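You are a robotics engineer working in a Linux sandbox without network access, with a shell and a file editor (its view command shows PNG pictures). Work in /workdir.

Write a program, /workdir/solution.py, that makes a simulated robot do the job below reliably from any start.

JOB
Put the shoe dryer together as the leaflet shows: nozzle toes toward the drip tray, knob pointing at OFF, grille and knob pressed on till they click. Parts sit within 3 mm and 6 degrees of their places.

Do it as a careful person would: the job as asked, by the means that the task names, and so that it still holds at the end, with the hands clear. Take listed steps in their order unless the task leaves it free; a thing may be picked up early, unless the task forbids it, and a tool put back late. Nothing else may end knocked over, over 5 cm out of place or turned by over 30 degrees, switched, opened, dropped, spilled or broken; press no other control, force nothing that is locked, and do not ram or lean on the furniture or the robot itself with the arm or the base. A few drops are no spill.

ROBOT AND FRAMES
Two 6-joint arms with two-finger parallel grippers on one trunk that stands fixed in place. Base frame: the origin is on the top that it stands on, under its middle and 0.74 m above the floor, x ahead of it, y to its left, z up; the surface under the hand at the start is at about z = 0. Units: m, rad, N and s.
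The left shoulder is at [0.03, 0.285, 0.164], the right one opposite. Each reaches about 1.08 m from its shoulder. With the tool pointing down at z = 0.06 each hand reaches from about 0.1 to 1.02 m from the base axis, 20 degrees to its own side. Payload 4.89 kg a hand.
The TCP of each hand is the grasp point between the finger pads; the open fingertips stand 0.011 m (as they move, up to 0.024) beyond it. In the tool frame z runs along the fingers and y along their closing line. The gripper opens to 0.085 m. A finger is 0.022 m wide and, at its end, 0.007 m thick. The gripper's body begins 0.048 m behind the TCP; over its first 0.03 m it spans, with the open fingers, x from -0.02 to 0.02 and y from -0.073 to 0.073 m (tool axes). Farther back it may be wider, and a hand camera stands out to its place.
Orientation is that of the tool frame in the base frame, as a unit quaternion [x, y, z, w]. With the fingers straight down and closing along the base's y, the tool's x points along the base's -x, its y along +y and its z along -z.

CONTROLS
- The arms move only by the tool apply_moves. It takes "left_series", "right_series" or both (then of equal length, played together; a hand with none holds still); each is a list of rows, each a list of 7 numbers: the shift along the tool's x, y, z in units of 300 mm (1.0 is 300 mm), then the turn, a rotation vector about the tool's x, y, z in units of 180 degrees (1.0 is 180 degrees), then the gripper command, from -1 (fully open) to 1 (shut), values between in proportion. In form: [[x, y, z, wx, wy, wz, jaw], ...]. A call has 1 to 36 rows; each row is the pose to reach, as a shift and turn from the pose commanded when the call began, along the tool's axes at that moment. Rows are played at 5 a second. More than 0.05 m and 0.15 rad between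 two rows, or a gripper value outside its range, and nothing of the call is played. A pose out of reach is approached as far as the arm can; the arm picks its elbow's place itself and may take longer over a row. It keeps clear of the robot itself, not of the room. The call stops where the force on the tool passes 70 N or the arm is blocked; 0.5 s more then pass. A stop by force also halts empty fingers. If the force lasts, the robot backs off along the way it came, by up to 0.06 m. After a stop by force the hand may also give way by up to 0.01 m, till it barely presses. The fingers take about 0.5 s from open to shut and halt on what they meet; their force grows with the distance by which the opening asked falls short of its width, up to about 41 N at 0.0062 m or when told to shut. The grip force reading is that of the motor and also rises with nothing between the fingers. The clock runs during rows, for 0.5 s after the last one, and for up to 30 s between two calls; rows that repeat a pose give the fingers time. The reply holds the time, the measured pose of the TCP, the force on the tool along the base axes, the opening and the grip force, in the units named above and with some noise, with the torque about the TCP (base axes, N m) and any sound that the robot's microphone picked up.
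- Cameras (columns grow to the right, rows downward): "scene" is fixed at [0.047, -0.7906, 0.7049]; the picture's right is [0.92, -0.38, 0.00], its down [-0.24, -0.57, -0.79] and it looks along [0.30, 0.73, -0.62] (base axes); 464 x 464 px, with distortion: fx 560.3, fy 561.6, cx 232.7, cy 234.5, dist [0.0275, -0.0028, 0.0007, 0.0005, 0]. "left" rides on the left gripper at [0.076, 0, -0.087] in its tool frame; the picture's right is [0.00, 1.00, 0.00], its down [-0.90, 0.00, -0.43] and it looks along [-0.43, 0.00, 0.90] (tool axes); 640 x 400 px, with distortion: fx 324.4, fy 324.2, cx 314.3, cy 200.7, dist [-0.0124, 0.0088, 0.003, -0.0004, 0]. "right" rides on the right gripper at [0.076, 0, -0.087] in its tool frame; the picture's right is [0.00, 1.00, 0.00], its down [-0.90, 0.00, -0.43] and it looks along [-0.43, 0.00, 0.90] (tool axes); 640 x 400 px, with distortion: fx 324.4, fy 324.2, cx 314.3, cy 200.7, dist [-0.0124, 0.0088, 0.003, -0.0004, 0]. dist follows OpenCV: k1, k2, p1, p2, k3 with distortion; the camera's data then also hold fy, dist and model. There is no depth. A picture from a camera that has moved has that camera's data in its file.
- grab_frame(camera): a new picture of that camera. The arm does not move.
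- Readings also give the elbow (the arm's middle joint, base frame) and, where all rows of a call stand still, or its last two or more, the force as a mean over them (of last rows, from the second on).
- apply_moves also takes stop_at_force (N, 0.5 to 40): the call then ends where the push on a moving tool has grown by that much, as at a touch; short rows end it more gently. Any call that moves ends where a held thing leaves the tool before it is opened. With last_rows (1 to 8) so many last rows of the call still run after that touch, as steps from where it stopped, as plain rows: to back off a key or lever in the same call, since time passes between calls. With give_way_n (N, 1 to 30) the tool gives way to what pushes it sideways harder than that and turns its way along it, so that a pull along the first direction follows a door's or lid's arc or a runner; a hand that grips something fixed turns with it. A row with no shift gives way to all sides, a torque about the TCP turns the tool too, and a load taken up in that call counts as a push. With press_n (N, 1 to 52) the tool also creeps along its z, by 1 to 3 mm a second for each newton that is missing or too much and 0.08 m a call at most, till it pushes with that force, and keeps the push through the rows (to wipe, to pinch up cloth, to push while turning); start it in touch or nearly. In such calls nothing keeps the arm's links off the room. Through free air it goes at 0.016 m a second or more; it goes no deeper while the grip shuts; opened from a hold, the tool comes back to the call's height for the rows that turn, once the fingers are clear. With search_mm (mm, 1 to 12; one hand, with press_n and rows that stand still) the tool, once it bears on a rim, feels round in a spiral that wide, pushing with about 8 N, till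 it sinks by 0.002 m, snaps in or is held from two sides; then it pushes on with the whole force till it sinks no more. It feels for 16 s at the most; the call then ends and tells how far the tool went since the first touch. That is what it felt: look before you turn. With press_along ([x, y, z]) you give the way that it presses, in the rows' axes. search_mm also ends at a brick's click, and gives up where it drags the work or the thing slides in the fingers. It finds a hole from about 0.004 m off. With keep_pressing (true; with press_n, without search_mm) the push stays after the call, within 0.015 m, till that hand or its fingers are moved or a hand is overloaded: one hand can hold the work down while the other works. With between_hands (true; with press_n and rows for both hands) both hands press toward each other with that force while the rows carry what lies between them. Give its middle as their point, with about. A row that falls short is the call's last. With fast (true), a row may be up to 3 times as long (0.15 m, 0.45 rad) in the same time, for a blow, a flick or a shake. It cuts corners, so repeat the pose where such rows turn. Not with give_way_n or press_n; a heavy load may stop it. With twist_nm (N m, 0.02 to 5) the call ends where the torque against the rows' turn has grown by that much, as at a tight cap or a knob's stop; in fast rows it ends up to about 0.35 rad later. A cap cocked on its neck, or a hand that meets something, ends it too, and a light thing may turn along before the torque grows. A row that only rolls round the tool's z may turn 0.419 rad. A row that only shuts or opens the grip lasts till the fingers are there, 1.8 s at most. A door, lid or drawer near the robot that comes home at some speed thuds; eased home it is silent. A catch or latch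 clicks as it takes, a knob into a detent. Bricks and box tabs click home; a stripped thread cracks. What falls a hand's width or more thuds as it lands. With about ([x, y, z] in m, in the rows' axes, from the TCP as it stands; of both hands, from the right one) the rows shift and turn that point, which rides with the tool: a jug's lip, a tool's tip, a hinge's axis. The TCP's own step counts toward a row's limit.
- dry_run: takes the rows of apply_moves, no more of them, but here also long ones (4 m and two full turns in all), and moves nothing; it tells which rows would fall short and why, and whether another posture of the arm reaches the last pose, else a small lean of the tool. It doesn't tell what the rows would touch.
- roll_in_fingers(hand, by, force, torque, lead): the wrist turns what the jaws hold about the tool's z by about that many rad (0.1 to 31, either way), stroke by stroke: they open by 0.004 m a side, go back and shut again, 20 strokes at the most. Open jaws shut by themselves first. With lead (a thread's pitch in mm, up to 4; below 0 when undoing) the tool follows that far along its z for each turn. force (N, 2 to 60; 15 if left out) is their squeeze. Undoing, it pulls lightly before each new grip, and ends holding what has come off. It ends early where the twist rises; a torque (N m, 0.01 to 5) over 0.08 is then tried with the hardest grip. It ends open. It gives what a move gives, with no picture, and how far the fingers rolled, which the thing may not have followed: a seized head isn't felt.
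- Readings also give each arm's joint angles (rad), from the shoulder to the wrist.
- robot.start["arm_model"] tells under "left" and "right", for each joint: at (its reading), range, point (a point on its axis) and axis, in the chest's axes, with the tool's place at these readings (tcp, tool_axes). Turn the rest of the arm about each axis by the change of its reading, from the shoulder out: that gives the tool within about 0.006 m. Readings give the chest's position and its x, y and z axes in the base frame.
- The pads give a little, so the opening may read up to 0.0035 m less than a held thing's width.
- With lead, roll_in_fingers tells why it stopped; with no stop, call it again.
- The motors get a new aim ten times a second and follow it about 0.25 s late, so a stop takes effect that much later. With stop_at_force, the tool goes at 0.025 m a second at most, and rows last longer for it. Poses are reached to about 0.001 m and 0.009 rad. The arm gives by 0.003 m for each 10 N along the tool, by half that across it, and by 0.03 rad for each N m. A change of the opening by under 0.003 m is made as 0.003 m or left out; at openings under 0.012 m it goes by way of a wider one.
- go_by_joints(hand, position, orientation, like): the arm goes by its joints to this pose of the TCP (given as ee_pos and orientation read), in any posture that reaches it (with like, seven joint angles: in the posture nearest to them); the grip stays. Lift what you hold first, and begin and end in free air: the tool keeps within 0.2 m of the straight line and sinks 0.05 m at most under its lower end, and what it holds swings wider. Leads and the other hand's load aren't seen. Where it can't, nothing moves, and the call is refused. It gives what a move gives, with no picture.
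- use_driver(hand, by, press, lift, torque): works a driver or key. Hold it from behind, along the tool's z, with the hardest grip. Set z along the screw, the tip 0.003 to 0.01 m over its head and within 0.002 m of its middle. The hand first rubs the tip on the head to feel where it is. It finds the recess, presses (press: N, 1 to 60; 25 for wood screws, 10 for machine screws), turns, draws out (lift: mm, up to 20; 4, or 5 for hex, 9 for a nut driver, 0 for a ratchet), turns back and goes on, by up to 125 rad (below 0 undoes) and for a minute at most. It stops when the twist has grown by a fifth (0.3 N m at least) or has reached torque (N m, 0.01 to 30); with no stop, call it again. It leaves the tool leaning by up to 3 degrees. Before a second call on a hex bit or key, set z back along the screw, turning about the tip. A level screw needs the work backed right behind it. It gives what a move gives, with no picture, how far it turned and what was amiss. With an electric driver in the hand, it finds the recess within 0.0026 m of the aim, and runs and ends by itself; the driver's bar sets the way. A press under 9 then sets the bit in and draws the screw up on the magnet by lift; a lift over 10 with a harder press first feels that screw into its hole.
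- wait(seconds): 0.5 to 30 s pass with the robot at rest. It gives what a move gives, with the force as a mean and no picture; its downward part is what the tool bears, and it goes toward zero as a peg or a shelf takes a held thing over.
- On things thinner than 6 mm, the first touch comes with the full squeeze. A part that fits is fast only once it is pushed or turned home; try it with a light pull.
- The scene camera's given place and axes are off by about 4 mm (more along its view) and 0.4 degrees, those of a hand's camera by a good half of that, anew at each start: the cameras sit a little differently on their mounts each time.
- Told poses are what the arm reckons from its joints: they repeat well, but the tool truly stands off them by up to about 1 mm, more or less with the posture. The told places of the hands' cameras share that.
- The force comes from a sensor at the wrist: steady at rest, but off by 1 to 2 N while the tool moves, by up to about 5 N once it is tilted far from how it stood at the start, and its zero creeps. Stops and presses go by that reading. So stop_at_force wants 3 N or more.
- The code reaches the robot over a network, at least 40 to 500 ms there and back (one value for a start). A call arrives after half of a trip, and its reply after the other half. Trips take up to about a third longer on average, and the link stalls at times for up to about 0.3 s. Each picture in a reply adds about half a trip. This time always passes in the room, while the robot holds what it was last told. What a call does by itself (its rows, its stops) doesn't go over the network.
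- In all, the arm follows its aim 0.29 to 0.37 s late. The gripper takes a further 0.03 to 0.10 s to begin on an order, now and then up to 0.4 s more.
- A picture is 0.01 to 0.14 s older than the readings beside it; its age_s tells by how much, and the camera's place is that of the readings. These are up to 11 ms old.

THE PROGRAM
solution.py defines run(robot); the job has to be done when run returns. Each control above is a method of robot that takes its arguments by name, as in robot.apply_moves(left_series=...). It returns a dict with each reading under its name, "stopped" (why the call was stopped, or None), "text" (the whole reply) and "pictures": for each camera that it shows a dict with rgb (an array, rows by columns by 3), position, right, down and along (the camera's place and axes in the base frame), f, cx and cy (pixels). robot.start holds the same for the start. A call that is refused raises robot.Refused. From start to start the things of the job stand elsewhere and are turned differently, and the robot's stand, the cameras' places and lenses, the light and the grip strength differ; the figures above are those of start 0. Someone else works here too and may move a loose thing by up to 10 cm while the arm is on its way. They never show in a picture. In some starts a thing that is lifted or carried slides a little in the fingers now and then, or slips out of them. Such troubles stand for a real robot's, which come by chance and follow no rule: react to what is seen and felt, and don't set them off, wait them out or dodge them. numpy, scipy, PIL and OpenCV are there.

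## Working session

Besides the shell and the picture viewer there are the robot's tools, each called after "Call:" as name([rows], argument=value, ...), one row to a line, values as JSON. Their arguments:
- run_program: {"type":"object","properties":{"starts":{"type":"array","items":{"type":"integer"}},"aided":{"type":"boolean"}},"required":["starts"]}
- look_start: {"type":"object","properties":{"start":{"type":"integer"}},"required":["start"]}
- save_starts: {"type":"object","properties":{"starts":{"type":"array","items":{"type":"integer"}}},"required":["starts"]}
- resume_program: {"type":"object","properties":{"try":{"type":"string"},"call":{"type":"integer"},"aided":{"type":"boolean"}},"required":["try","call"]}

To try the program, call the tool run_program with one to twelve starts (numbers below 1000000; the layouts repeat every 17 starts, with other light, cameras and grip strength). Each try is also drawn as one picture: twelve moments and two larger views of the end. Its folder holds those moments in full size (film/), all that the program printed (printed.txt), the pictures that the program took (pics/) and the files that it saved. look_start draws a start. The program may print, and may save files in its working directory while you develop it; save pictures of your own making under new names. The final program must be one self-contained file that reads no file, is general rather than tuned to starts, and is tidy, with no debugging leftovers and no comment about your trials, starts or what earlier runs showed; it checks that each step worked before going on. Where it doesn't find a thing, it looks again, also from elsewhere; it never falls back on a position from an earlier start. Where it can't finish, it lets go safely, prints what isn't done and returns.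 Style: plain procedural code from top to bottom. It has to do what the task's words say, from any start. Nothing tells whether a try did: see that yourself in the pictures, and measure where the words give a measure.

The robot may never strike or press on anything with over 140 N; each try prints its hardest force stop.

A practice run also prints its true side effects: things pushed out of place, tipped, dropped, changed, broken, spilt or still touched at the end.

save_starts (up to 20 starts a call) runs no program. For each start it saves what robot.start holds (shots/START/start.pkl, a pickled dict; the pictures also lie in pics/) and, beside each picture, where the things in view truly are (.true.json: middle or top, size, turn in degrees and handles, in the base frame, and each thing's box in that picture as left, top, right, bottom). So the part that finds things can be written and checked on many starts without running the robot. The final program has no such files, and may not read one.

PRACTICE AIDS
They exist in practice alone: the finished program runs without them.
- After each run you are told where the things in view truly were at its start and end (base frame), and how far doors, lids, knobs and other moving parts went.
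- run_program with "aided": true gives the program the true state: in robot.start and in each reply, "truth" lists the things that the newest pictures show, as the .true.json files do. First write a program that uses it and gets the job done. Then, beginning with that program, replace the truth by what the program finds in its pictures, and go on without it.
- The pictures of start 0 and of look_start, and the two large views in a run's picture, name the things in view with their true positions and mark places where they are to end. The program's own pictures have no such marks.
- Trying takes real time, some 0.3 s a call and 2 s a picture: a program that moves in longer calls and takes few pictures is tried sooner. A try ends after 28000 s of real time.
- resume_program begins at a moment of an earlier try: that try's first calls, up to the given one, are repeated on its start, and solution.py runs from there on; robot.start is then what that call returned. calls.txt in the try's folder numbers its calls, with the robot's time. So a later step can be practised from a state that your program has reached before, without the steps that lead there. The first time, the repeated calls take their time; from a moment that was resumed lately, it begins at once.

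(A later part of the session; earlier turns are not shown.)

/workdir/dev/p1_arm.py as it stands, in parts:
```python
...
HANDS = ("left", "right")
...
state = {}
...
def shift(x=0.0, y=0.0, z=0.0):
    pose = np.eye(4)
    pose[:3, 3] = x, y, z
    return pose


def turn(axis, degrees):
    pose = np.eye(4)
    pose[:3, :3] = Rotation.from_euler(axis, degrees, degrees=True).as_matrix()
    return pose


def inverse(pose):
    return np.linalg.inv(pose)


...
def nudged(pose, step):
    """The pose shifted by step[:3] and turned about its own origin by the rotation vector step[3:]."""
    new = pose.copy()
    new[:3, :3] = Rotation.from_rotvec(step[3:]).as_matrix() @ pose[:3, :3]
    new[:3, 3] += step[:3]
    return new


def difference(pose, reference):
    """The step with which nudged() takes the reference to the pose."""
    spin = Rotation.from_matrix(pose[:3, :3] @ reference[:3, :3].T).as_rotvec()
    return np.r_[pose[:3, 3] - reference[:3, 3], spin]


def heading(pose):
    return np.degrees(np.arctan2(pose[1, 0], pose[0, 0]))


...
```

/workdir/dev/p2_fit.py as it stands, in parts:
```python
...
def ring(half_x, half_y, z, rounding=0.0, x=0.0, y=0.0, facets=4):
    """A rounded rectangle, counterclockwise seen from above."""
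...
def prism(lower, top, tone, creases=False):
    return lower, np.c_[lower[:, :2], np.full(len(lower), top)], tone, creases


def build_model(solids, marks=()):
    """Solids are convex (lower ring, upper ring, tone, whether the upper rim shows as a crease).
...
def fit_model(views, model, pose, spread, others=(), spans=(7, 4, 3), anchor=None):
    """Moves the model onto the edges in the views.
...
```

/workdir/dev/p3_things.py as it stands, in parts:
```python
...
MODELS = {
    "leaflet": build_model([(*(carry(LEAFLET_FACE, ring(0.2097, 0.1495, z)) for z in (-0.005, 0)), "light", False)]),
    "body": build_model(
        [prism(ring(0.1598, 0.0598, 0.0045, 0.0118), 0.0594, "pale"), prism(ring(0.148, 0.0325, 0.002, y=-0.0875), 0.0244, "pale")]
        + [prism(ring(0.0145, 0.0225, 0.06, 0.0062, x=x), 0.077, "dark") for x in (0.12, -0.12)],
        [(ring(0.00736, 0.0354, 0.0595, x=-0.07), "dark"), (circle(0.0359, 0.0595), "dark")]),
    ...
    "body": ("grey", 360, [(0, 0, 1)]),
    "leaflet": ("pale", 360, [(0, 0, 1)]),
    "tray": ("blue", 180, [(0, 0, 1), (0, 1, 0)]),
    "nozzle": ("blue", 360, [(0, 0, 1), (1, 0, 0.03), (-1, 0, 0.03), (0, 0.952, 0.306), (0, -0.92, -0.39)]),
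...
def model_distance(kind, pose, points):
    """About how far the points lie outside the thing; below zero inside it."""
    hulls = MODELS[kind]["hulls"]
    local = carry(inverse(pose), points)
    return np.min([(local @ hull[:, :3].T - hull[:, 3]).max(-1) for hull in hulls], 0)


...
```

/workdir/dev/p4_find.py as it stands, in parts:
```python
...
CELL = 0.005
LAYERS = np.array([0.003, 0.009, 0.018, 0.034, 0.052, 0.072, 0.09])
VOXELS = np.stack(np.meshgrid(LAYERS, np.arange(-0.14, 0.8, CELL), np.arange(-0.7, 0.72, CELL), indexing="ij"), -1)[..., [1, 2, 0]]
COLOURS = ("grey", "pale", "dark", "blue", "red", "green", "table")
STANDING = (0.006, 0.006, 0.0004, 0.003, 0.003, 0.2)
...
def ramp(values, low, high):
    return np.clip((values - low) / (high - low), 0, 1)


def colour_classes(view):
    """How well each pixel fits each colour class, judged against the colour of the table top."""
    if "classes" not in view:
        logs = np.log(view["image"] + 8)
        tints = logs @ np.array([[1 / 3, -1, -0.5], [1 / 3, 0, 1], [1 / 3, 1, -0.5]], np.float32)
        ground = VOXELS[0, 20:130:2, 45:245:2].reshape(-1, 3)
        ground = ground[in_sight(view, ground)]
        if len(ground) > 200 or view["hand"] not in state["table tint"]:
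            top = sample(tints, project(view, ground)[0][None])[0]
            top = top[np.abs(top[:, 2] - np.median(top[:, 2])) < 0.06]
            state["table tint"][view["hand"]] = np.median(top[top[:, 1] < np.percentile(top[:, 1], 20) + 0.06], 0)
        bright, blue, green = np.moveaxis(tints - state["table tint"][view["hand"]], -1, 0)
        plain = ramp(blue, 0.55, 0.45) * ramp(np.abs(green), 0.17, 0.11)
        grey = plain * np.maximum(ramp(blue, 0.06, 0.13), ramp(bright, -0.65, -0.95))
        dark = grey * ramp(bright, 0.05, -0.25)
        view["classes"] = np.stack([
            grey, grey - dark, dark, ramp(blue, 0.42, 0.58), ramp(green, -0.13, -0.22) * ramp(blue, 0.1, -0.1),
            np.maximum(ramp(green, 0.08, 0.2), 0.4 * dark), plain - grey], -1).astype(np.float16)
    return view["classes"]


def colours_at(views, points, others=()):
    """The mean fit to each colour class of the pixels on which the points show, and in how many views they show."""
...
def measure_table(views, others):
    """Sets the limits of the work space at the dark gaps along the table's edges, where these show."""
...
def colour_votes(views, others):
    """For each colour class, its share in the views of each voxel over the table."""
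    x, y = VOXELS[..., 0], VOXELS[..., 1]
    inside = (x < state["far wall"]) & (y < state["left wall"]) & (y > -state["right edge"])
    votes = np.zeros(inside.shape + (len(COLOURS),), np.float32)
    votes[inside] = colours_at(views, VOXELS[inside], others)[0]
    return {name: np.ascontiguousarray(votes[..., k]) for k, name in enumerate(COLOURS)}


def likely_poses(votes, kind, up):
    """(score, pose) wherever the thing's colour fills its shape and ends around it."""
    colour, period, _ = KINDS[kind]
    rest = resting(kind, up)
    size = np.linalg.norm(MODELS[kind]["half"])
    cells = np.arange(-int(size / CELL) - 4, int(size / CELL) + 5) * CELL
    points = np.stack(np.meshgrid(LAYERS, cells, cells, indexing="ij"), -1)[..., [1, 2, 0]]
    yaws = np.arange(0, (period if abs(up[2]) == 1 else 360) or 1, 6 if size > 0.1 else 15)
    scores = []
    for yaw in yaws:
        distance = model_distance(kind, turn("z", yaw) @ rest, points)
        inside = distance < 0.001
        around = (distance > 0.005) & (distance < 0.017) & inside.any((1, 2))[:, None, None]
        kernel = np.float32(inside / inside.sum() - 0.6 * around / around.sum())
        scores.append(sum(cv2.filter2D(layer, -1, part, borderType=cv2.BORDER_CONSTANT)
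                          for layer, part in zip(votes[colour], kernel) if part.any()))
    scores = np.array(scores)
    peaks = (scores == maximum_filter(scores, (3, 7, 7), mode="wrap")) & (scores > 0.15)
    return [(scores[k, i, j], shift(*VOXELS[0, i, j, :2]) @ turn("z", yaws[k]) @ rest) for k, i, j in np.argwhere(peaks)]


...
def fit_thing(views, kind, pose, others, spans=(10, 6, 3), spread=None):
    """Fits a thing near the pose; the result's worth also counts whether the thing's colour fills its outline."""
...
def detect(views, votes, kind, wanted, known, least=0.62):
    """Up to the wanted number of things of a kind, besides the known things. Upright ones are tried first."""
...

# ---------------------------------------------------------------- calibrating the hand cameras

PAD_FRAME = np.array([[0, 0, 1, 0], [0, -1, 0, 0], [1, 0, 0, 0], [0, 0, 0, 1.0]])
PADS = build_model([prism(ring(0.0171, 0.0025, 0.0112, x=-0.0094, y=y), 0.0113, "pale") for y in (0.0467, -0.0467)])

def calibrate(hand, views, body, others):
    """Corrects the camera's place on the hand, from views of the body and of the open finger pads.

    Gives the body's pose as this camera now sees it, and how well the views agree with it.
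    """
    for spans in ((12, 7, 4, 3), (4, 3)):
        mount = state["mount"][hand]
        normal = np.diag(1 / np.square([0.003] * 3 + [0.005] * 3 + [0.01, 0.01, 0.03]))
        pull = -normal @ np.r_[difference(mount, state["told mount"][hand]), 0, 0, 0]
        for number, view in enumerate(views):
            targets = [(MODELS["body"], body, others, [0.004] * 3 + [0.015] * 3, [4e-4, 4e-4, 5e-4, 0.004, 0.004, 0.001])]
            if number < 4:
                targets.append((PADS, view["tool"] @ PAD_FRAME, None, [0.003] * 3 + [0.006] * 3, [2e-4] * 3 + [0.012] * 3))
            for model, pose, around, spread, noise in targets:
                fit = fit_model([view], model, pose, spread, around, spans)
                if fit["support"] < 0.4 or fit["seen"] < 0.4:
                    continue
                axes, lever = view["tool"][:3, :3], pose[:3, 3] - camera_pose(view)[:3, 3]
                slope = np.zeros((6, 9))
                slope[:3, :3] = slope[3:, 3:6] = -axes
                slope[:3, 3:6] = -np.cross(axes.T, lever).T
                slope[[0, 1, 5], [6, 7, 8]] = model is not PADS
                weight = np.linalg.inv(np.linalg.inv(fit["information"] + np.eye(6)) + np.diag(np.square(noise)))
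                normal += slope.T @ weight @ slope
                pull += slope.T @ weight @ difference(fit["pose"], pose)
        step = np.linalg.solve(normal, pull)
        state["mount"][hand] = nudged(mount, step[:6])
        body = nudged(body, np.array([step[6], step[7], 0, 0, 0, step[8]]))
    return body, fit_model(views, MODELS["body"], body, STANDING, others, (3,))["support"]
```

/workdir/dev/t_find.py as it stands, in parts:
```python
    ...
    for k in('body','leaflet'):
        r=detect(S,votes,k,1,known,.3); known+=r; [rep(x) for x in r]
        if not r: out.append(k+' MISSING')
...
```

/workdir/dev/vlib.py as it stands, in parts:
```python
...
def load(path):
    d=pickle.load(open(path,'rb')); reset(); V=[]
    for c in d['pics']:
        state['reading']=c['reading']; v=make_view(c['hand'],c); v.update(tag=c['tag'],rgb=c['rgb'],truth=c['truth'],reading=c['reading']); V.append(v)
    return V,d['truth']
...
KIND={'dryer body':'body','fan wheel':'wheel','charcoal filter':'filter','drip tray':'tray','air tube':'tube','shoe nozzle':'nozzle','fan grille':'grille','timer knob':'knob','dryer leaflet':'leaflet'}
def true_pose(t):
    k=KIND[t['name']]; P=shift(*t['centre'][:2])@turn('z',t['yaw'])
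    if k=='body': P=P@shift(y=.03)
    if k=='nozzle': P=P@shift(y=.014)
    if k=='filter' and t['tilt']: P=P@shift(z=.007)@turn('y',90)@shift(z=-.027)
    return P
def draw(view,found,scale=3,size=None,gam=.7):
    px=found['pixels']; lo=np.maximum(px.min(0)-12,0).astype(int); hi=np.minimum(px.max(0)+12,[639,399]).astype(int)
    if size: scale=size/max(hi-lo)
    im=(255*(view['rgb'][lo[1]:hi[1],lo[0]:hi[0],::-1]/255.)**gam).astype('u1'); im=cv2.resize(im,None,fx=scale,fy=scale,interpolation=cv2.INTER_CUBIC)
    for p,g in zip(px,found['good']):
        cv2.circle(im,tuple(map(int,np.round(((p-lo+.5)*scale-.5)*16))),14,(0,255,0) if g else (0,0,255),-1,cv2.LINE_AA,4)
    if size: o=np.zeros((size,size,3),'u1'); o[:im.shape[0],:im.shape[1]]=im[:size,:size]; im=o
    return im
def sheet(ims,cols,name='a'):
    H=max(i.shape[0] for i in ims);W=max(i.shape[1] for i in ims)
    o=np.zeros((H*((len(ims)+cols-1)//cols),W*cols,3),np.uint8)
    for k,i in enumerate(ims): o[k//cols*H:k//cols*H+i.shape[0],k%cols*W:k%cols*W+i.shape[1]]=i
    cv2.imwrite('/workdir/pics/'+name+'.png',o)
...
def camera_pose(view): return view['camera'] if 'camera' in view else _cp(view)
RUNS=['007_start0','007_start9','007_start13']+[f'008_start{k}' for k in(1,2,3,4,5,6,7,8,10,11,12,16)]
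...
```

View /workdir/pics/a.png

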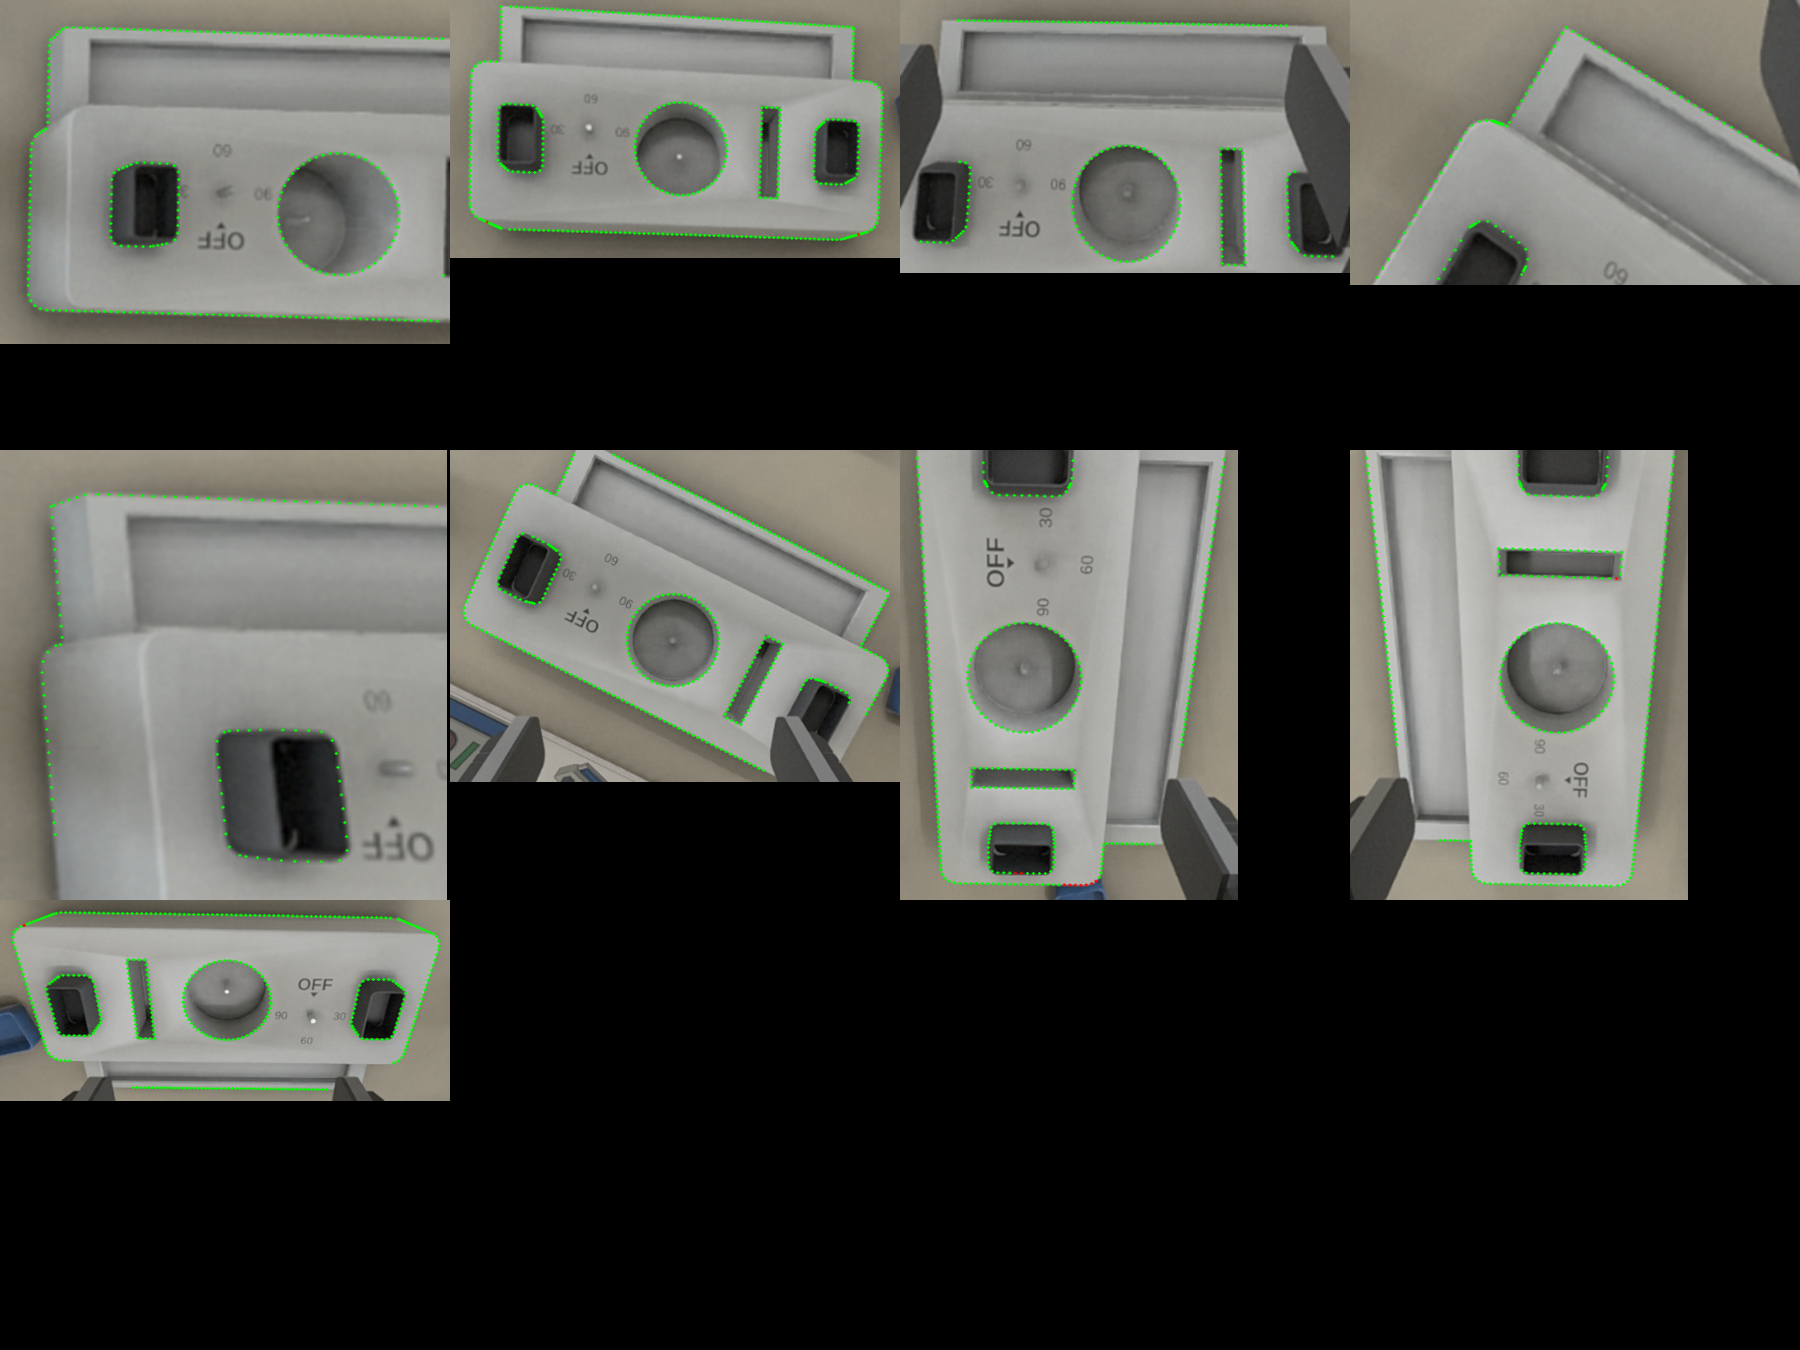

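```bash
cd /workdir; cat > dev/t2.py <<'E'
exec(open('/workdir/dev/vlib.py').read())
ims=[]
for f in RUNS:
  V,T=load(f'runs/{f}/data.pkl'); B=true_pose([t for t in T if t['name']=='dryer body'][0])
  for h in HANDS:
    vs=[v for v in V if v['hand']==h and v['tag'] in('s','body')]
    o=[]
    for v in vs:
        r=fit_model([v],PADS,v['tool']@PAD_FRAME,[.003]*3+[.006]*3,None,(12,7,4,3)); o.append(np.r_[difference(inverse(v['tool'])@r['pose'],PAD_FRAME)[:3]*1000,r['support']])
        if f in('008_start2','008_start11') and len(o)<5 and h==('right' if f=='008_start2' else 'left'): ims.append(draw(v,r['each'][0],scale=2))
    o=np.array(o); print(f[4:],h[0],np.median(o,0).round(2),'maxdev',np.abs(o-np.median(o,0)).max(1).round(1),round(vs[0]['opening'],4))
sheet(ims,2)
E
python3 dev/t2.py
```

```text
start0 l [-0.65  0.1   3.92  0.92] maxdev [0.  0.  0.  0.  3.5 0.  0.1 0.1 3.6] 0.085
start0 r [ 0.51 -0.09 -3.12  0.85] maxdev [0.  0.  0.  0.1 0.1 0.1 0.1 0.  0. ] 0.085
start9 l [ 2.79  2.54 -2.64  0.76] maxdev [2.6 1.1 0.6 2.1 2.9 1.7 3.  4.6 4.2] 0.085
start9 r [-1.06 -0.14  3.36  0.95] maxdev [0.  1.6 2.2 0.  0.  0.  0.  0.1 3.6] 0.085
start13 l [ 0.8   0.41 -0.21  0.93] maxdev [0.  0.1 0.  0.  0.  0.  0.1 0.1 0.1] 0.085
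start13 r [-2.57  0.32  1.1   0.93] maxdev [0.  0.1 0.1 0.  0.  0.1 0.1 0.1 0.1] 0.085
start1 l [ 0.16 -0.11 -0.41  0.93] maxdev [0.1 0.1 0.1 0.1 0.  0.  0.1 0.1 0.1] 0.085
start1 r [ 0.53 -0.55  0.53  0.79] maxdev [3.4 1.5 0.1 3.7 0.1 0.1 3.8 0.1 0.1] 0.085
start2 l [-1.58 -2.39  0.81  0.89] maxdev [0.  0.  0.1 0.1 0.  0.  0.  0.1 0.1] 0.085
start2 r [ 1.95  1.64 -1.78  0.55] maxdev [0.1 0.3 0.1 0.  2.6 0.  0.2 0.1 2.7] 0.085
start3 l [-3.43  1.64 -1.69  0.85] maxdev [0.1 3.8 0.  3.5 0.  0.  0.1 3.7 3.6] 0.085
start3 r [ 0.4  -1.42  0.9   0.86] maxdev [0.  0.  0.1 0.1 0.1 0.  0.1 0.1 0.1] 0.085
start4 l [ 3.62 -0.16 -2.43  0.9 ] maxdev [0.  0.  0.1 0.  0.  0.  0.1 0.  0.1] 0.085
start4 r [-2.78 -0.36  2.88  0.9 ] maxdev [0.  0.1 0.  0.1 0.1 0.1 0.1 0.  0.1] 0.085
start5 l [-0.23 -0.26  0.06  0.89] maxdev [0.1 0.1 0.1 0.  0.  0.  0.1 0.1 0.1] 0.085
start5 r [0.24 1.69 2.13 0.9 ] maxdev [0.1 1.5 0.  0.1 0.  0.1 0.1 0.  3.5] 0.085
start6 l [-0.81 -1.38  2.59  0.9 ] maxdev [0.1 1.4 0.  0.  0.  0.  0.1 0.1 0.1] 0.085
start6 r [ 0.   -0.    2.02  0.89] maxdev [0.  1.6 0.  0.1 0.  0.  0.  0.1 3.5] 0.085
start7 l [ 2.19 -1.14 -1.16  0.89] maxdev [0.  0.  0.  0.  0.  0.  0.1 0.1 0.1] 0.085
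start7 r [ 0.82  2.84 -2.52  0.91] maxdev [0.  0.  0.  0.  0.1 0.1 0.1 0.1 0.1] 0.085
start8 l [-0.53 -0.17  1.2   0.9 ] maxdev [0.1 0.  0.  0.  0.  0.  0.  0.1 0.1] 0.085
start8 r [-2.93 -0.17 -0.42  0.91] maxdev [0.1 0.  0.  0.  0.  0.  3.2 0.1 0.1] 0.085
start10 l [ 0.29 -2.11 -1.49  0.9 ] maxdev [0.1 0.  0.  0.1 0.  0.  0.1 0.1 0.1] 0.085
start10 r [0.08 1.55 2.7  0.93] maxdev [0.  0.  0.  0.  0.1 0.1 0.  0.1 3.5] 0.085
start11 l [-0.55  1.02  0.42  0.89] maxdev [0.1 0.  0.1 0.  0.  0.1 0.1 0.1 0.1] 0.085
start11 r [-0.46 -1.87  0.14  0.88] maxdev [0.  0.  0.  0.1 0.1 0.  0.1 0.1 0.1] 0.085
start12 l [-0.53  2.39 -2.92  0.9 ] maxdev [0.  2.7 0.  0.1 0.  0.1 0.1 0.9 3.3] 0.085
start12 r [-0.49 -1.6   0.8   0.9 ] maxdev [0.1 0.  0.1 0.1 0.1 0.  0.1 0.1 0.1] 0.085
start16 l [-1.05  1.09  3.03  0.9 ] maxdev [0.1 0.1 0.  0.  0.  0.  0.1 0.1] 0.085
start16 r [ 1.68  0.02 -1.5   0.89] maxdev [0.1 0.1 0.  0.  0.  0.  0.1 0.1] 0.085
```

View /workdir/pics/a.png

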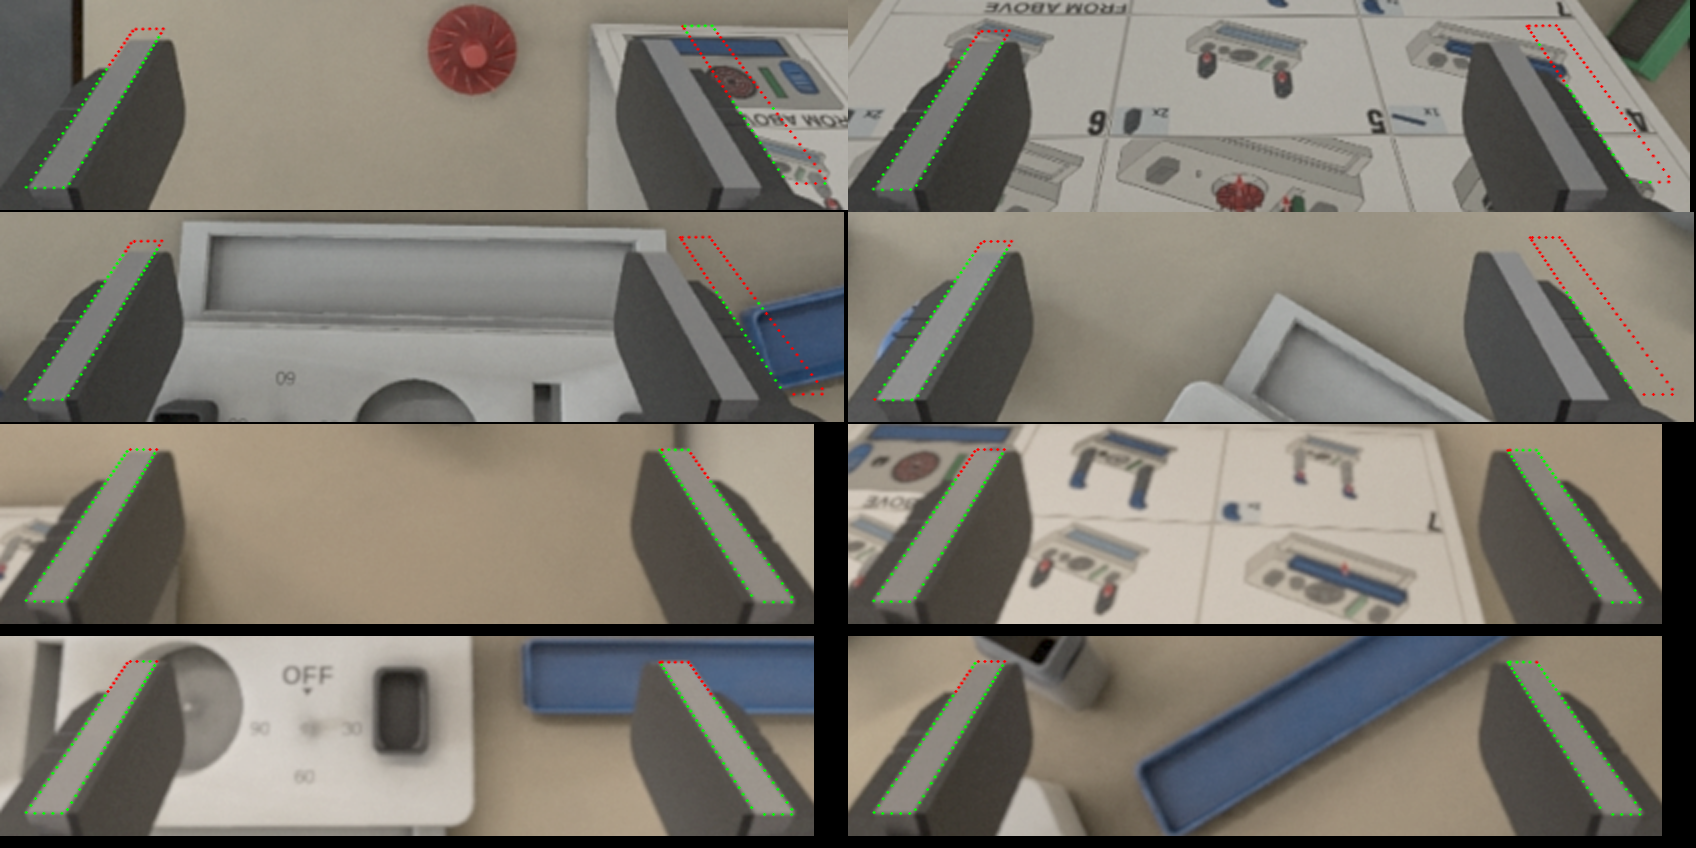

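```bash
cd /workdir; python3 - <<'E'
s=open('dev/p4_find.py').read()
a=s.index('def calibrate(')
s=s[:a]+'''def fit_pads(views):
    """A view of the open fingers against a blurred background, and the pads' pose as it shows them."""
    still = dict(views[0], image=np.median([view["image"] for view in views], 0))
    starts = [still["tool"] @ shift(x, y, z) @ PAD_FRAME for x in (-0.003, 0, 0.003) for y in (-0.003, 0, 0.003)
              for z in (-0.003, 0, 0.003)]
    fits = [fit_model([still], PADS, start, [0.003] * 3 + [0.006] * 3, None, (8, 4, 3)) for start in starts]
    return still, max(fits, key=lambda fit: fit["support"])["pose"]


def calibrate(hand, views, body, others):
    """Corrects the camera's place on the hand, from views of the body and of the open finger pads.

    Gives the body's pose as this camera now sees it, and how well the views agree with it.
    """
    still, pads = fit_pads(views)
    pads = inverse(camera_pose(still)) @ pads
    for spans in ((12, 7, 4, 3), (4, 3)):
        mount = state["mount"][hand]
        normal = np.diag(1 / np.square([0.003] * 3 + [0.005] * 3 + [0.01, 0.01, 0.03]))
        pull = -normal @ np.r_[difference(mount, state["told mount"][hand]), 0, 0, 0]
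        sightings = [(view, body, fit_model([view], MODELS["body"], body, [0.004] * 3 + [0.015] * 3, others, spans),
                      [4e-4, 4e-4, 5e-4, 0.004, 0.004, 0.001]) for view in views]
        sightings.append((still, still["tool"] @ PAD_FRAME,
                          fit_model([still], PADS, camera_pose(still) @ pads, [0.003] * 3 + [0.006] * 3, None, (3, 3)),
                          [1e-4] * 3 + [0.008] * 3))
        for view, pose, fit, noise in sightings:
            if fit["support"] > 0.65 and fit["seen"] > 0.4:
                axes, lever = view["tool"][:3, :3], pose[:3, 3] - camera_pose(view)[:3, 3]
                slope = np.zeros((6, 9))
                slope[:3, :3] = slope[3:, 3:6] = -axes
                slope[:3, 3:6] = -np.cross(axes.T, lever).T
                slope[[0, 1, 5], [6, 7, 8]] = view is not still
                weight = np.linalg.inv(np.linalg.inv(fit["information"] + np.eye(6)) + np.diag(np.square(noise)))
                normal += slope.T @ weight @ slope
                pull += slope.T @ weight @ difference(fit["pose"], pose)
        step = np.linalg.solve(normal, pull)
        state["mount"][hand] = nudged(mount, step[:6])
        body = nudged(body, np.array([step[6], step[7], 0, 0, 0, step[8]]))
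    return body, fit_model(views, MODELS["body"], body, STANDING, others, (3,))["support"]
'''
s=s.replace('''    votes = np.zeros(inside.shape + (len(COLOURS),), np.float32)
    votes[inside] = colours_at(views, VOXELS[inside], others)[0]
    return {name: np.ascontiguousarray(votes[..., k]) for k, name in enumerate(COLOURS)}''','''    votes = np.zeros(inside.shape + (len(COLOURS) + 1,), np.float32)
    colours, count = colours_at(views, VOXELS[inside], others)
    votes[inside] = np.c_[colours, 0.3 + 0.7 * (count > 0)]
    return {name: np.ascontiguousarray(votes[..., k]) for k, name in enumerate(COLOURS + ("seen",))}''')
s=s.replace('''        kernel = np.float32(inside / inside.sum() - 0.6 * around / around.sum())
        scores.append(sum(cv2.filter2D(layer, -1, part, borderType=cv2.BORDER_CONSTANT)
                          for layer, part in zip(votes[colour], kernel) if part.any()))
''','''        around = np.float32(0.6 * around / around.sum())
        pairs = [*zip(votes[colour], np.float32(inside / inside.sum()) - around), (votes["seen"][0], around.sum(0))]
        scores.append(sum(cv2.filter2D(layer, -1, kernel, borderType=cv2.BORDER_CONSTANT)
                          for layer, kernel in pairs if kernel.any()) - 0.6)
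''')
s=s.replace('''        distance = model_distance(kind, turn("z", yaw) @ rest, points)
''','''        distance = model_distance(kind + " foot" * (kind == "leaflet"), turn("z", yaw) @ rest, points)
''')
open('dev/p4_find.py','w').write(s)
s=open('dev/p3_things.py').read()
s=s.replace('''    "body": build_model(
''','''    "leaflet foot": build_model([prism(ring(0.2097, 0.025, 0, y=-0.072), 0.005, "light")]),
    "body": build_model(
''')
open('dev/p3_things.py','w').write(s)
E
cat > dev/run_find.sh <<'E'
export OMP_NUM_THREADS=1 OPENBLAS_NUM_THREADS=1
(python3 dev/t_find.py 007_start0 007_start9 007_start13 008_start1 008_start2 008_start3 008_start4 008_start5 > /tmp/a.txt &  python3 dev/t_find.py 008_start6 008_start7 008_start8 008_start10 008_start11 008_start12 008_start16 > /tmp/b.txt; wait); cat /tmp/a.txt /tmp/b.txt
E
bash dev/run_find.sh
```

```text
start0 bo 0.77 | le 0.31 777.4/179.9 !!! | cal 0.99 | cal 1.00 | [0.538 0.69  0.631] | tr 0.95 | no 0.93 | no 0.98 | wh 0.98 | fi 0.88 | gr 0.80 | tu 0.86 | tu 0.84 | tu 0.81 | tu 0.77 | kn 0.96 [5.4 0.9 2.4 6.5]
start9 bo 0.65 3.1/0.3 | leaflet MISSING | cal 0.99 | cal 0.99 | [0.638 0.688 0.531] | tr 0.95 | no 0.95 | no 0.95 | wh 0.96 | fi 0.81 | gr 0.90 | tu 0.99 | tu 0.88 | tu 0.88 | tu 0.81 | kn 0.98 [4.7 0.8 2.2 6.4]
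start13 bo 0.75 2.9/-0.0 | leaflet MISSING | cal 0.99 | cal 0.99 | [0.638 0.69  0.531] | tr 0.92 | no 0.97 | no 0.99 | wh 0.97 | fi 0.65 | gr 0.92 | tu 0.94 | tu 0.90 | tu 0.93 | tu 0.82 | kn 0.97 [4.5 0.7 2.1 6.3]
start1 bo 0.71 | le 0.39 53.9/0.2 !!! | cal 0.99 | cal 0.99 | [0.638 0.69  0.531] | tr 0.94 | no 0.98 | no 0.92 | wh 0.98 | fi 0.74 | gr 0.91 | tu 0.92 | tu 0.94 | tu 0.94 | tu 0.87 | kn 0.97 [4.2 0.7 2.3 4.2]
start2 bo 0.90 2.9/-0.1 | le 0.66 36.5/-0.1 !!! | cal 0.97 | cal 0.95 | [0.538 0.69  0.629] | tr 0.94 | no 0.96 | no 0.93 | wh 0.95 | fi 0.86 | gr 0.88 | tu 0.96 | tu 0.86 | tu 0.84 | tu 0.77 | kn 0.93 [4.8 0.8 2.7 5. ]
start3 bo 0.76 2.1/-0.2 | le 1.00 3.9/0.2 | cal 0.99 | cal 1.00 | [0.538 0.69  0.631] | tr 0.97 | no 0.99 | no 0.92 | wh 0.95 | fi 0.79 | gr 0.86 | tu 0.91 | tu 0.88 | tu 0.86 | tu 0.83 | kn 0.96 [4.7 0.8 2.7 6.8]
start4 bo 0.64 | leaflet MISSING | cal 0.99 | cal 0.99 | [0.54  0.69  0.629] | tr 0.95 | no 0.92 | no 0.89 | wh 0.95 | fi 0.78 | gr 0.88 | tu 0.93 | tu 0.89 | tu 0.84 | tu 0.83 | kn 1.00 [4.7 0.7 2.3 6.8]
start5 bo 0.64 | le 0.34 58.4/-0.2 !!! | cal 0.99 | cal 0.99 | [0.638 0.69  0.529] | tr 0.95 | no 0.95 | no 0.97 | wh 0.95 | fi 0.70 | gr 0.89 | tu 0.89 | tu 0.87 | tu 0.86 | tu 0.85 | kn 0.98 [4.8 0.8 2.6 5. ]
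start6 bo 0.80 2.8/-0.2 | leaflet MISSING | cal 0.99 | cal 0.99 | [0.538 0.69  0.631] | tr 0.91 | no 0.93 | no 0.98 | wh 0.96 | fi 0.74 | gr 0.82 | tu 0.92 | tu 0.88 | tu 0.82 | tu 0.80 | kn 0.95 [4.5 0.8 2.3 6.8]
start7 bo 0.69 2.8/0.0 | le 0.32 769.0/176.2 !!! | cal 0.99 | cal 0.99 | [0.538 0.69  0.631] | tr 0.89 | no 0.99 | no 0.94 | wh 0.93 | fi 0.73 | gr 0.65 7.6/0.0 !!! | tu 0.85 | tu 0.84 | tu 0.76 | tu 0.69 | kn 0.98 0.6/3.1 [4.6 0.7 2.5 7.4]
start8 bo 0.74 4.1/0.4 !!! | leaflet MISSING | cal 0.99 | cal 0.99 | [0.59  0.69  0.581] | tr 0.92 2.5/0.6 | no 0.88 | no 0.86 | wh 0.96 | fi 0.69 | gr 0.88 | tu 0.93 | tu 0.90 | tu 0.86 | tu 0.76 | kn 0.95 [4.4 0.8 2.3 6.8]
start10 bo 0.70 3.1/-0.5 | le 0.60 3.7/0.4 | cal 0.99 | cal 0.99 | [0.538 0.69  0.631] | tr 0.98 | no 0.94 | no 0.97 | wh 0.97 | fi 0.81 | gr 0.79 | tu 0.95 | tu 0.89 | tu 0.86 | tu 0.79 | kn 0.97 [4.7 0.7 2.7 8.2]
start11 bo 0.79 | leaflet MISSING | cal 0.92 | cal 0.97 | [0.538 0.69  0.629] | tr 0.86 | no 0.93 | no 0.90 | wh 0.95 | filter MISSING | gr 0.81 | tu 0.88 | tu 0.83 | tu 0.83 | tu 0.79 | kn 0.97 [4.7 0.8 2.4 7.2]
start12 bo 0.61 3.7/0.4 | le 0.32 25.8/8.6 !!! | cal 0.99 | cal 0.98 | [0.69  0.69  0.481] | tr 0.96 | no 0.93 | no 0.94 | wh 0.94 | fi 0.91 0.7/18.5 LY !!! | gr 0.90 | tu 0.93 | tu 0.95 | tu 0.97 | tu 0.84 | kn 0.98 [4.6 1.1 3.  7. ]
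start16 bo 0.72 | leaflet MISSING | cal 0.99 | cal 0.98 | [0.638 0.69  0.531] | tr 0.98 | no 0.96 | no 0.95 | wh 0.95 | fi 0.69 | gr 0.94 | tu 0.95 | tu 0.97 | tu 0.99 | tu 0.88 | kn 0.96 [4.3 0.6 1.9 4. ]
```

```bash
cd /workdir; cat > dev/t2.py <<'E'
exec(open('/workdir/dev/vlib.py').read())
ims=[]
for f in ['007_start0','007_start13','008_start11']:
    V,T=load(f'runs/{f}/data.pkl'); S=[v for v in V if v['tag']=='s']; measure_table(S,[]); votes=colour_votes(S,[])
    for l in(0,3):
        im=np.dstack([votes['pale'][l]+votes['blue'][l],votes['pale'][l]+.5*votes['table'][l]+votes['green'][l],votes['dark'][l]+.5*votes['table'][l]+votes['pale'][l]])
        ims.append(cv2.resize((np.clip(im,0,1)*255).astype('u1'),None,fx=2,fy=2))
    H=sorted(likely_poses(votes,'leaflet',(0,0,1)),key=lambda h:-h[0]); print([t['centre'] for t in T if 'leaflet' in t['name']],[(round(float(s),2),p[:2,3].round(2).tolist(),round(heading(p))) for s,p in H[:8]])
sheet(ims[::2]+ims[1::2],3)
E
python3 dev/t2.py
```

```text
[[0.617, -0.047, 0.133]] [(0.47, [0.31, -0.0], 90), (0.47, [0.45, -0.0], -90), (0.47, [0.31, -0.02], 90), (0.47, [0.45, -0.02], -90), (0.42, [-0.02, -0.14], -90), (0.42, [-0.02, -0.11], -90), (0.41, [0.17, 0.02], 90), (0.41, [0.31, 0.02], -90)]
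[[0.589, 0.016, 0.133]] [(0.5, [0.29, 0.06], 90), (0.5, [0.43, 0.06], -90), (0.47, [-0.16, -0.15], 90), (0.47, [-0.02, -0.15], -90), (0.47, [-0.16, -0.02], 90), (0.47, [-0.02, -0.02], -90), (0.46, [-0.16, -0.08], 90), (0.46, [-0.02, -0.08], -90)]
[[0.616, -0.036, 0.133]] [(0.46, [0.28, -0.1], 90), (0.46, [0.42, -0.1], -90), (0.46, [0.28, -0.01], 90), (0.46, [0.42, -0.01], -90), (0.46, [0.28, -0.03], 90), (0.46, [0.42, -0.03], -90), (0.45, [0.21, -0.07], 90), (0.45, [0.21, -0.07], 90)]
```

View /workdir/pics/a.png

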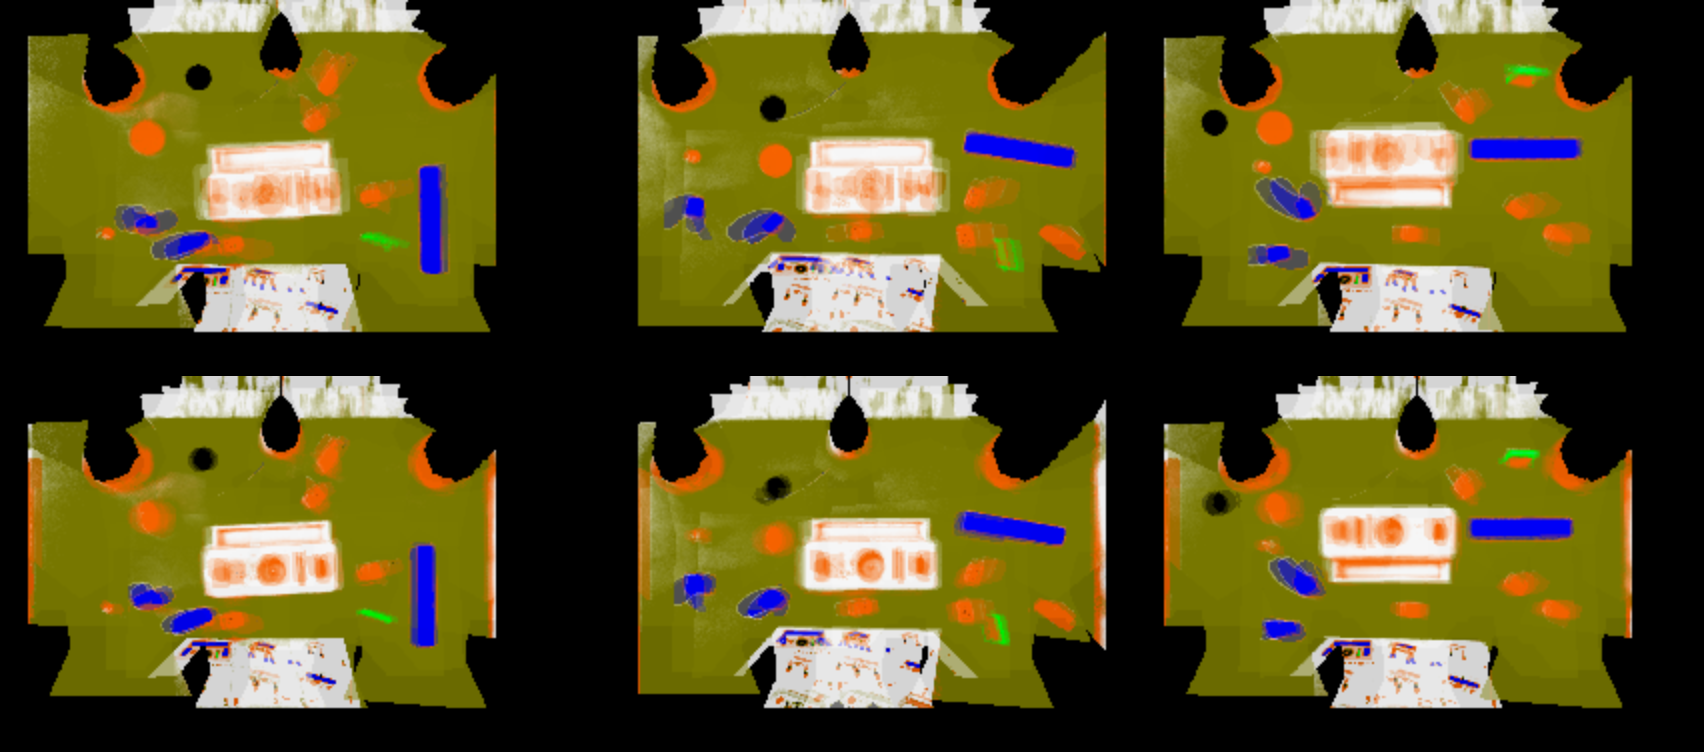

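```bash
cd /workdir; python3 - <<'E'
s=open('dev/p4_find.py').read()
s=s.replace("np.arange(-0.14, 0.8, CELL)","np.arange(-0.08, 0.8, CELL)").replace("VOXELS[0, 20:130:2, 45:245:2]","VOXELS[0, 8:118:2, 45:245:2]")
s=s.replace('COLOURS = ("grey", "pale", "dark", "blue", "red", "green", "table")','COLOURS = ("grey", "dark", "blue", "red", "green", "not table")')
s=s.replace("grey, grey - dark, dark, ramp","grey, dark, ramp").replace("plain - grey], -1)","1 - plain + grey], -1)")
s=s.replace('''model_distance(kind + " foot" * (kind == "leaflet"), turn''','''model_distance(kind, turn''')
s=s.replace('''# ---------------------------------------------------------------- calibrating''','''def detect_leaflet(views, body):
    """The leaflet, found by the straight foot of its board, or None."""
    hints = sorted(likely_poses(colour_votes(views, [body]), "leaflet foot", (0, 0, 1)), key=lambda hint: -hint[0])
    fits = [fit_thing(views, "leaflet", pose @ shift(x), [body]) for _, pose in hints[:8] for x in np.arange(-0.04, 0.05, 0.02)]
    best = max(fits, key=lambda fit: fit["support"] * ramp(fit["seen"], 0.1, 0.25), default=None)
    return {"kind": "leaflet", "pose": best["pose"], "worth": best["support"]} if best and best["support"] > 0.5 else None


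# ---------------------------------------------------------------- calibrating''')
open('dev/p4_find.py','w').write(s)
s=open('dev/p3_things.py').read()
s=s.replace('''    "leaflet": ("pale", 360, [(0, 0, 1)]),
''','''    "leaflet": ("not table", 360, [(0, 0, 1)]),
    "leaflet foot": ("not table", 360, [(0, 0, 1)]),
''').replace('ring(0.2097, 0.025, 0, y=-0.072)','ring(0.2097, 0.02, 0, y=-0.077)')
open('dev/p3_things.py','w').write(s)
s=open('dev/t_find.py').read()
s=s.replace("r=detect(S,votes,k,1,known,.3);","r=detect(S,votes,k,1,known,.3) if k=='body' else [x for x in [detect_leaflet(S,known[0])] if x];")
open('dev/t_find.py','w').write(s)
E
cat > dev/t2.py <<'E'
exec(open('/workdir/dev/vlib.py').read())
ims=[]
for f,kind,sel in [('008_start11','filter',0),('008_start7','grille',0),('007_start13','filter',0),('008_start7','tube',2),('008_start7','tube',3)]:
    V,T=load(f'runs/{f}/data.pkl'); S=[v for v in V if v['tag'] in('s','body')]; B=true_pose([t for t in T if t['name']=='dryer body'][0])
    for h in HANDS: calibrate(h,[v for v in S if v['hand']==h],B,[])
    A=[{'kind':KIND[t['name']],'pose':true_pose(t)} for t in T if t['name'] in KIND]; me=[a for a in A if a['kind']==kind][sel]
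    r=fit_model(S,MODELS[kind],me['pose'],STANDING,[a for a in A if a is not me],(6,3)); print(f,kind,r['support'],r['seen'],difference(r['pose'],me['pose']).round(4))
    L=[draw(v,e,size=190) for v,e in zip(S,r['each']) if e][:10]; ims+=L+[L[0]*0]*(10-len(L))
sheet(ims,10)
E
python3 dev/t2.py; bash dev/run_find.sh | cut -c1-100
```

```text
008_start11 filter 0.6291866028708134 1.0 [ 0.0005  0.0001  0.      0.0003  0.0006 -0.0014]
008_start7 grille 0.8548585485854858 1.0 [-0.0001 -0.0003  0.0006  0.0036 -0.0014 -0.0085]
007_start13 filter 0.7239057239057239 1.0 [-0.0004 -0.0004  0.0005  0.0003  0.0002  0.0104]
008_start7 tube 0.8492343934040048 1.0 [ 0.0001 -0.0008  0.0002 -0.0015 -0.0011  0.0035]
008_start7 tube 0.8432671081677704 1.0 [-0.0001 -0.001   0.0001  0.0003  0.0007 -0.0105]
start0 bo 0.77 | le 0.99 3.5/0.1 | cal 0.99 | cal 1.00 | [0.538 0.69  0.631] | tr 0.95 | no 0.93 | n
start9 bo 0.65 3.1/0.3 | le 0.70 | cal 0.99 | cal 0.99 | [0.638 0.688 0.531] | tr 0.95 | no 0.95 | n
start13 bo 0.75 2.9/-0.0 | le 0.59 | cal 0.99 | cal 0.99 | [0.638 0.69  0.531] | tr 0.92 | no 0.97 |
start1 bo 0.71 | le 0.83 | cal 0.99 | cal 0.99 | [0.638 0.69  0.531] | tr 0.94 | no 0.98 | no 0.92 |
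start2 bo 0.90 2.9/-0.1 | le 0.92 2.4/0.0 | cal 0.97 | cal 0.95 | [0.538 0.69  0.629] | tr 0.94 | no
start3 bo 0.76 2.1/-0.2 | le 1.00 3.9/0.2 | cal 0.99 | cal 1.00 | [0.538 0.69  0.631] | tr 0.97 | no
start4 bo 0.64 | le 0.81 | cal 0.99 | cal 0.99 | [0.54  0.69  0.629] | tr 0.95 | no 0.92 | no 0.89 |
start5 bo 0.64 | le 0.65 5.5/0.1 !!! | cal 0.99 | cal 0.99 | [0.638 0.69  0.529] | tr 0.95 | no 0.95
start6 bo 0.80 2.8/-0.2 | le 1.00 | cal 0.99 | cal 0.99 | [0.538 0.69  0.631] | tr 0.91 | no 0.93 | 
start7 bo 0.69 2.8/0.0 | le 0.76 4.6/0.1 !!! | cal 0.99 | cal 0.99 | [0.538 0.69  0.631] | tr 0.89 |
start8 bo 0.74 4.1/0.4 !!! | le 0.73 4.2/0.3 !!! | cal 0.99 | cal 0.99 | [0.59  0.69  0.581] | tr 0.
start10 bo 0.70 3.1/-0.5 | le 0.60 3.7/0.4 | cal 0.99 | cal 0.99 | [0.538 0.69  0.631] | tr 0.98 | n
start11 bo 0.79 | le 0.96 2.3/-0.3 | cal 0.92 | cal 0.97 | [0.538 0.69  0.629] | tr 0.86 | no 0.93 |
start12 bo 0.61 3.7/0.4 | le 0.54 4.2/0.3 !!! | cal 0.99 | cal 0.98 | [0.69  0.69  0.481] | tr 0.96 
start16 bo 0.72 | le 0.99 2.8/0.0 | cal 0.99 | cal 0.98 | [0.638 0.738 0.531] | tr 0.98 | no 0.96 | 
```

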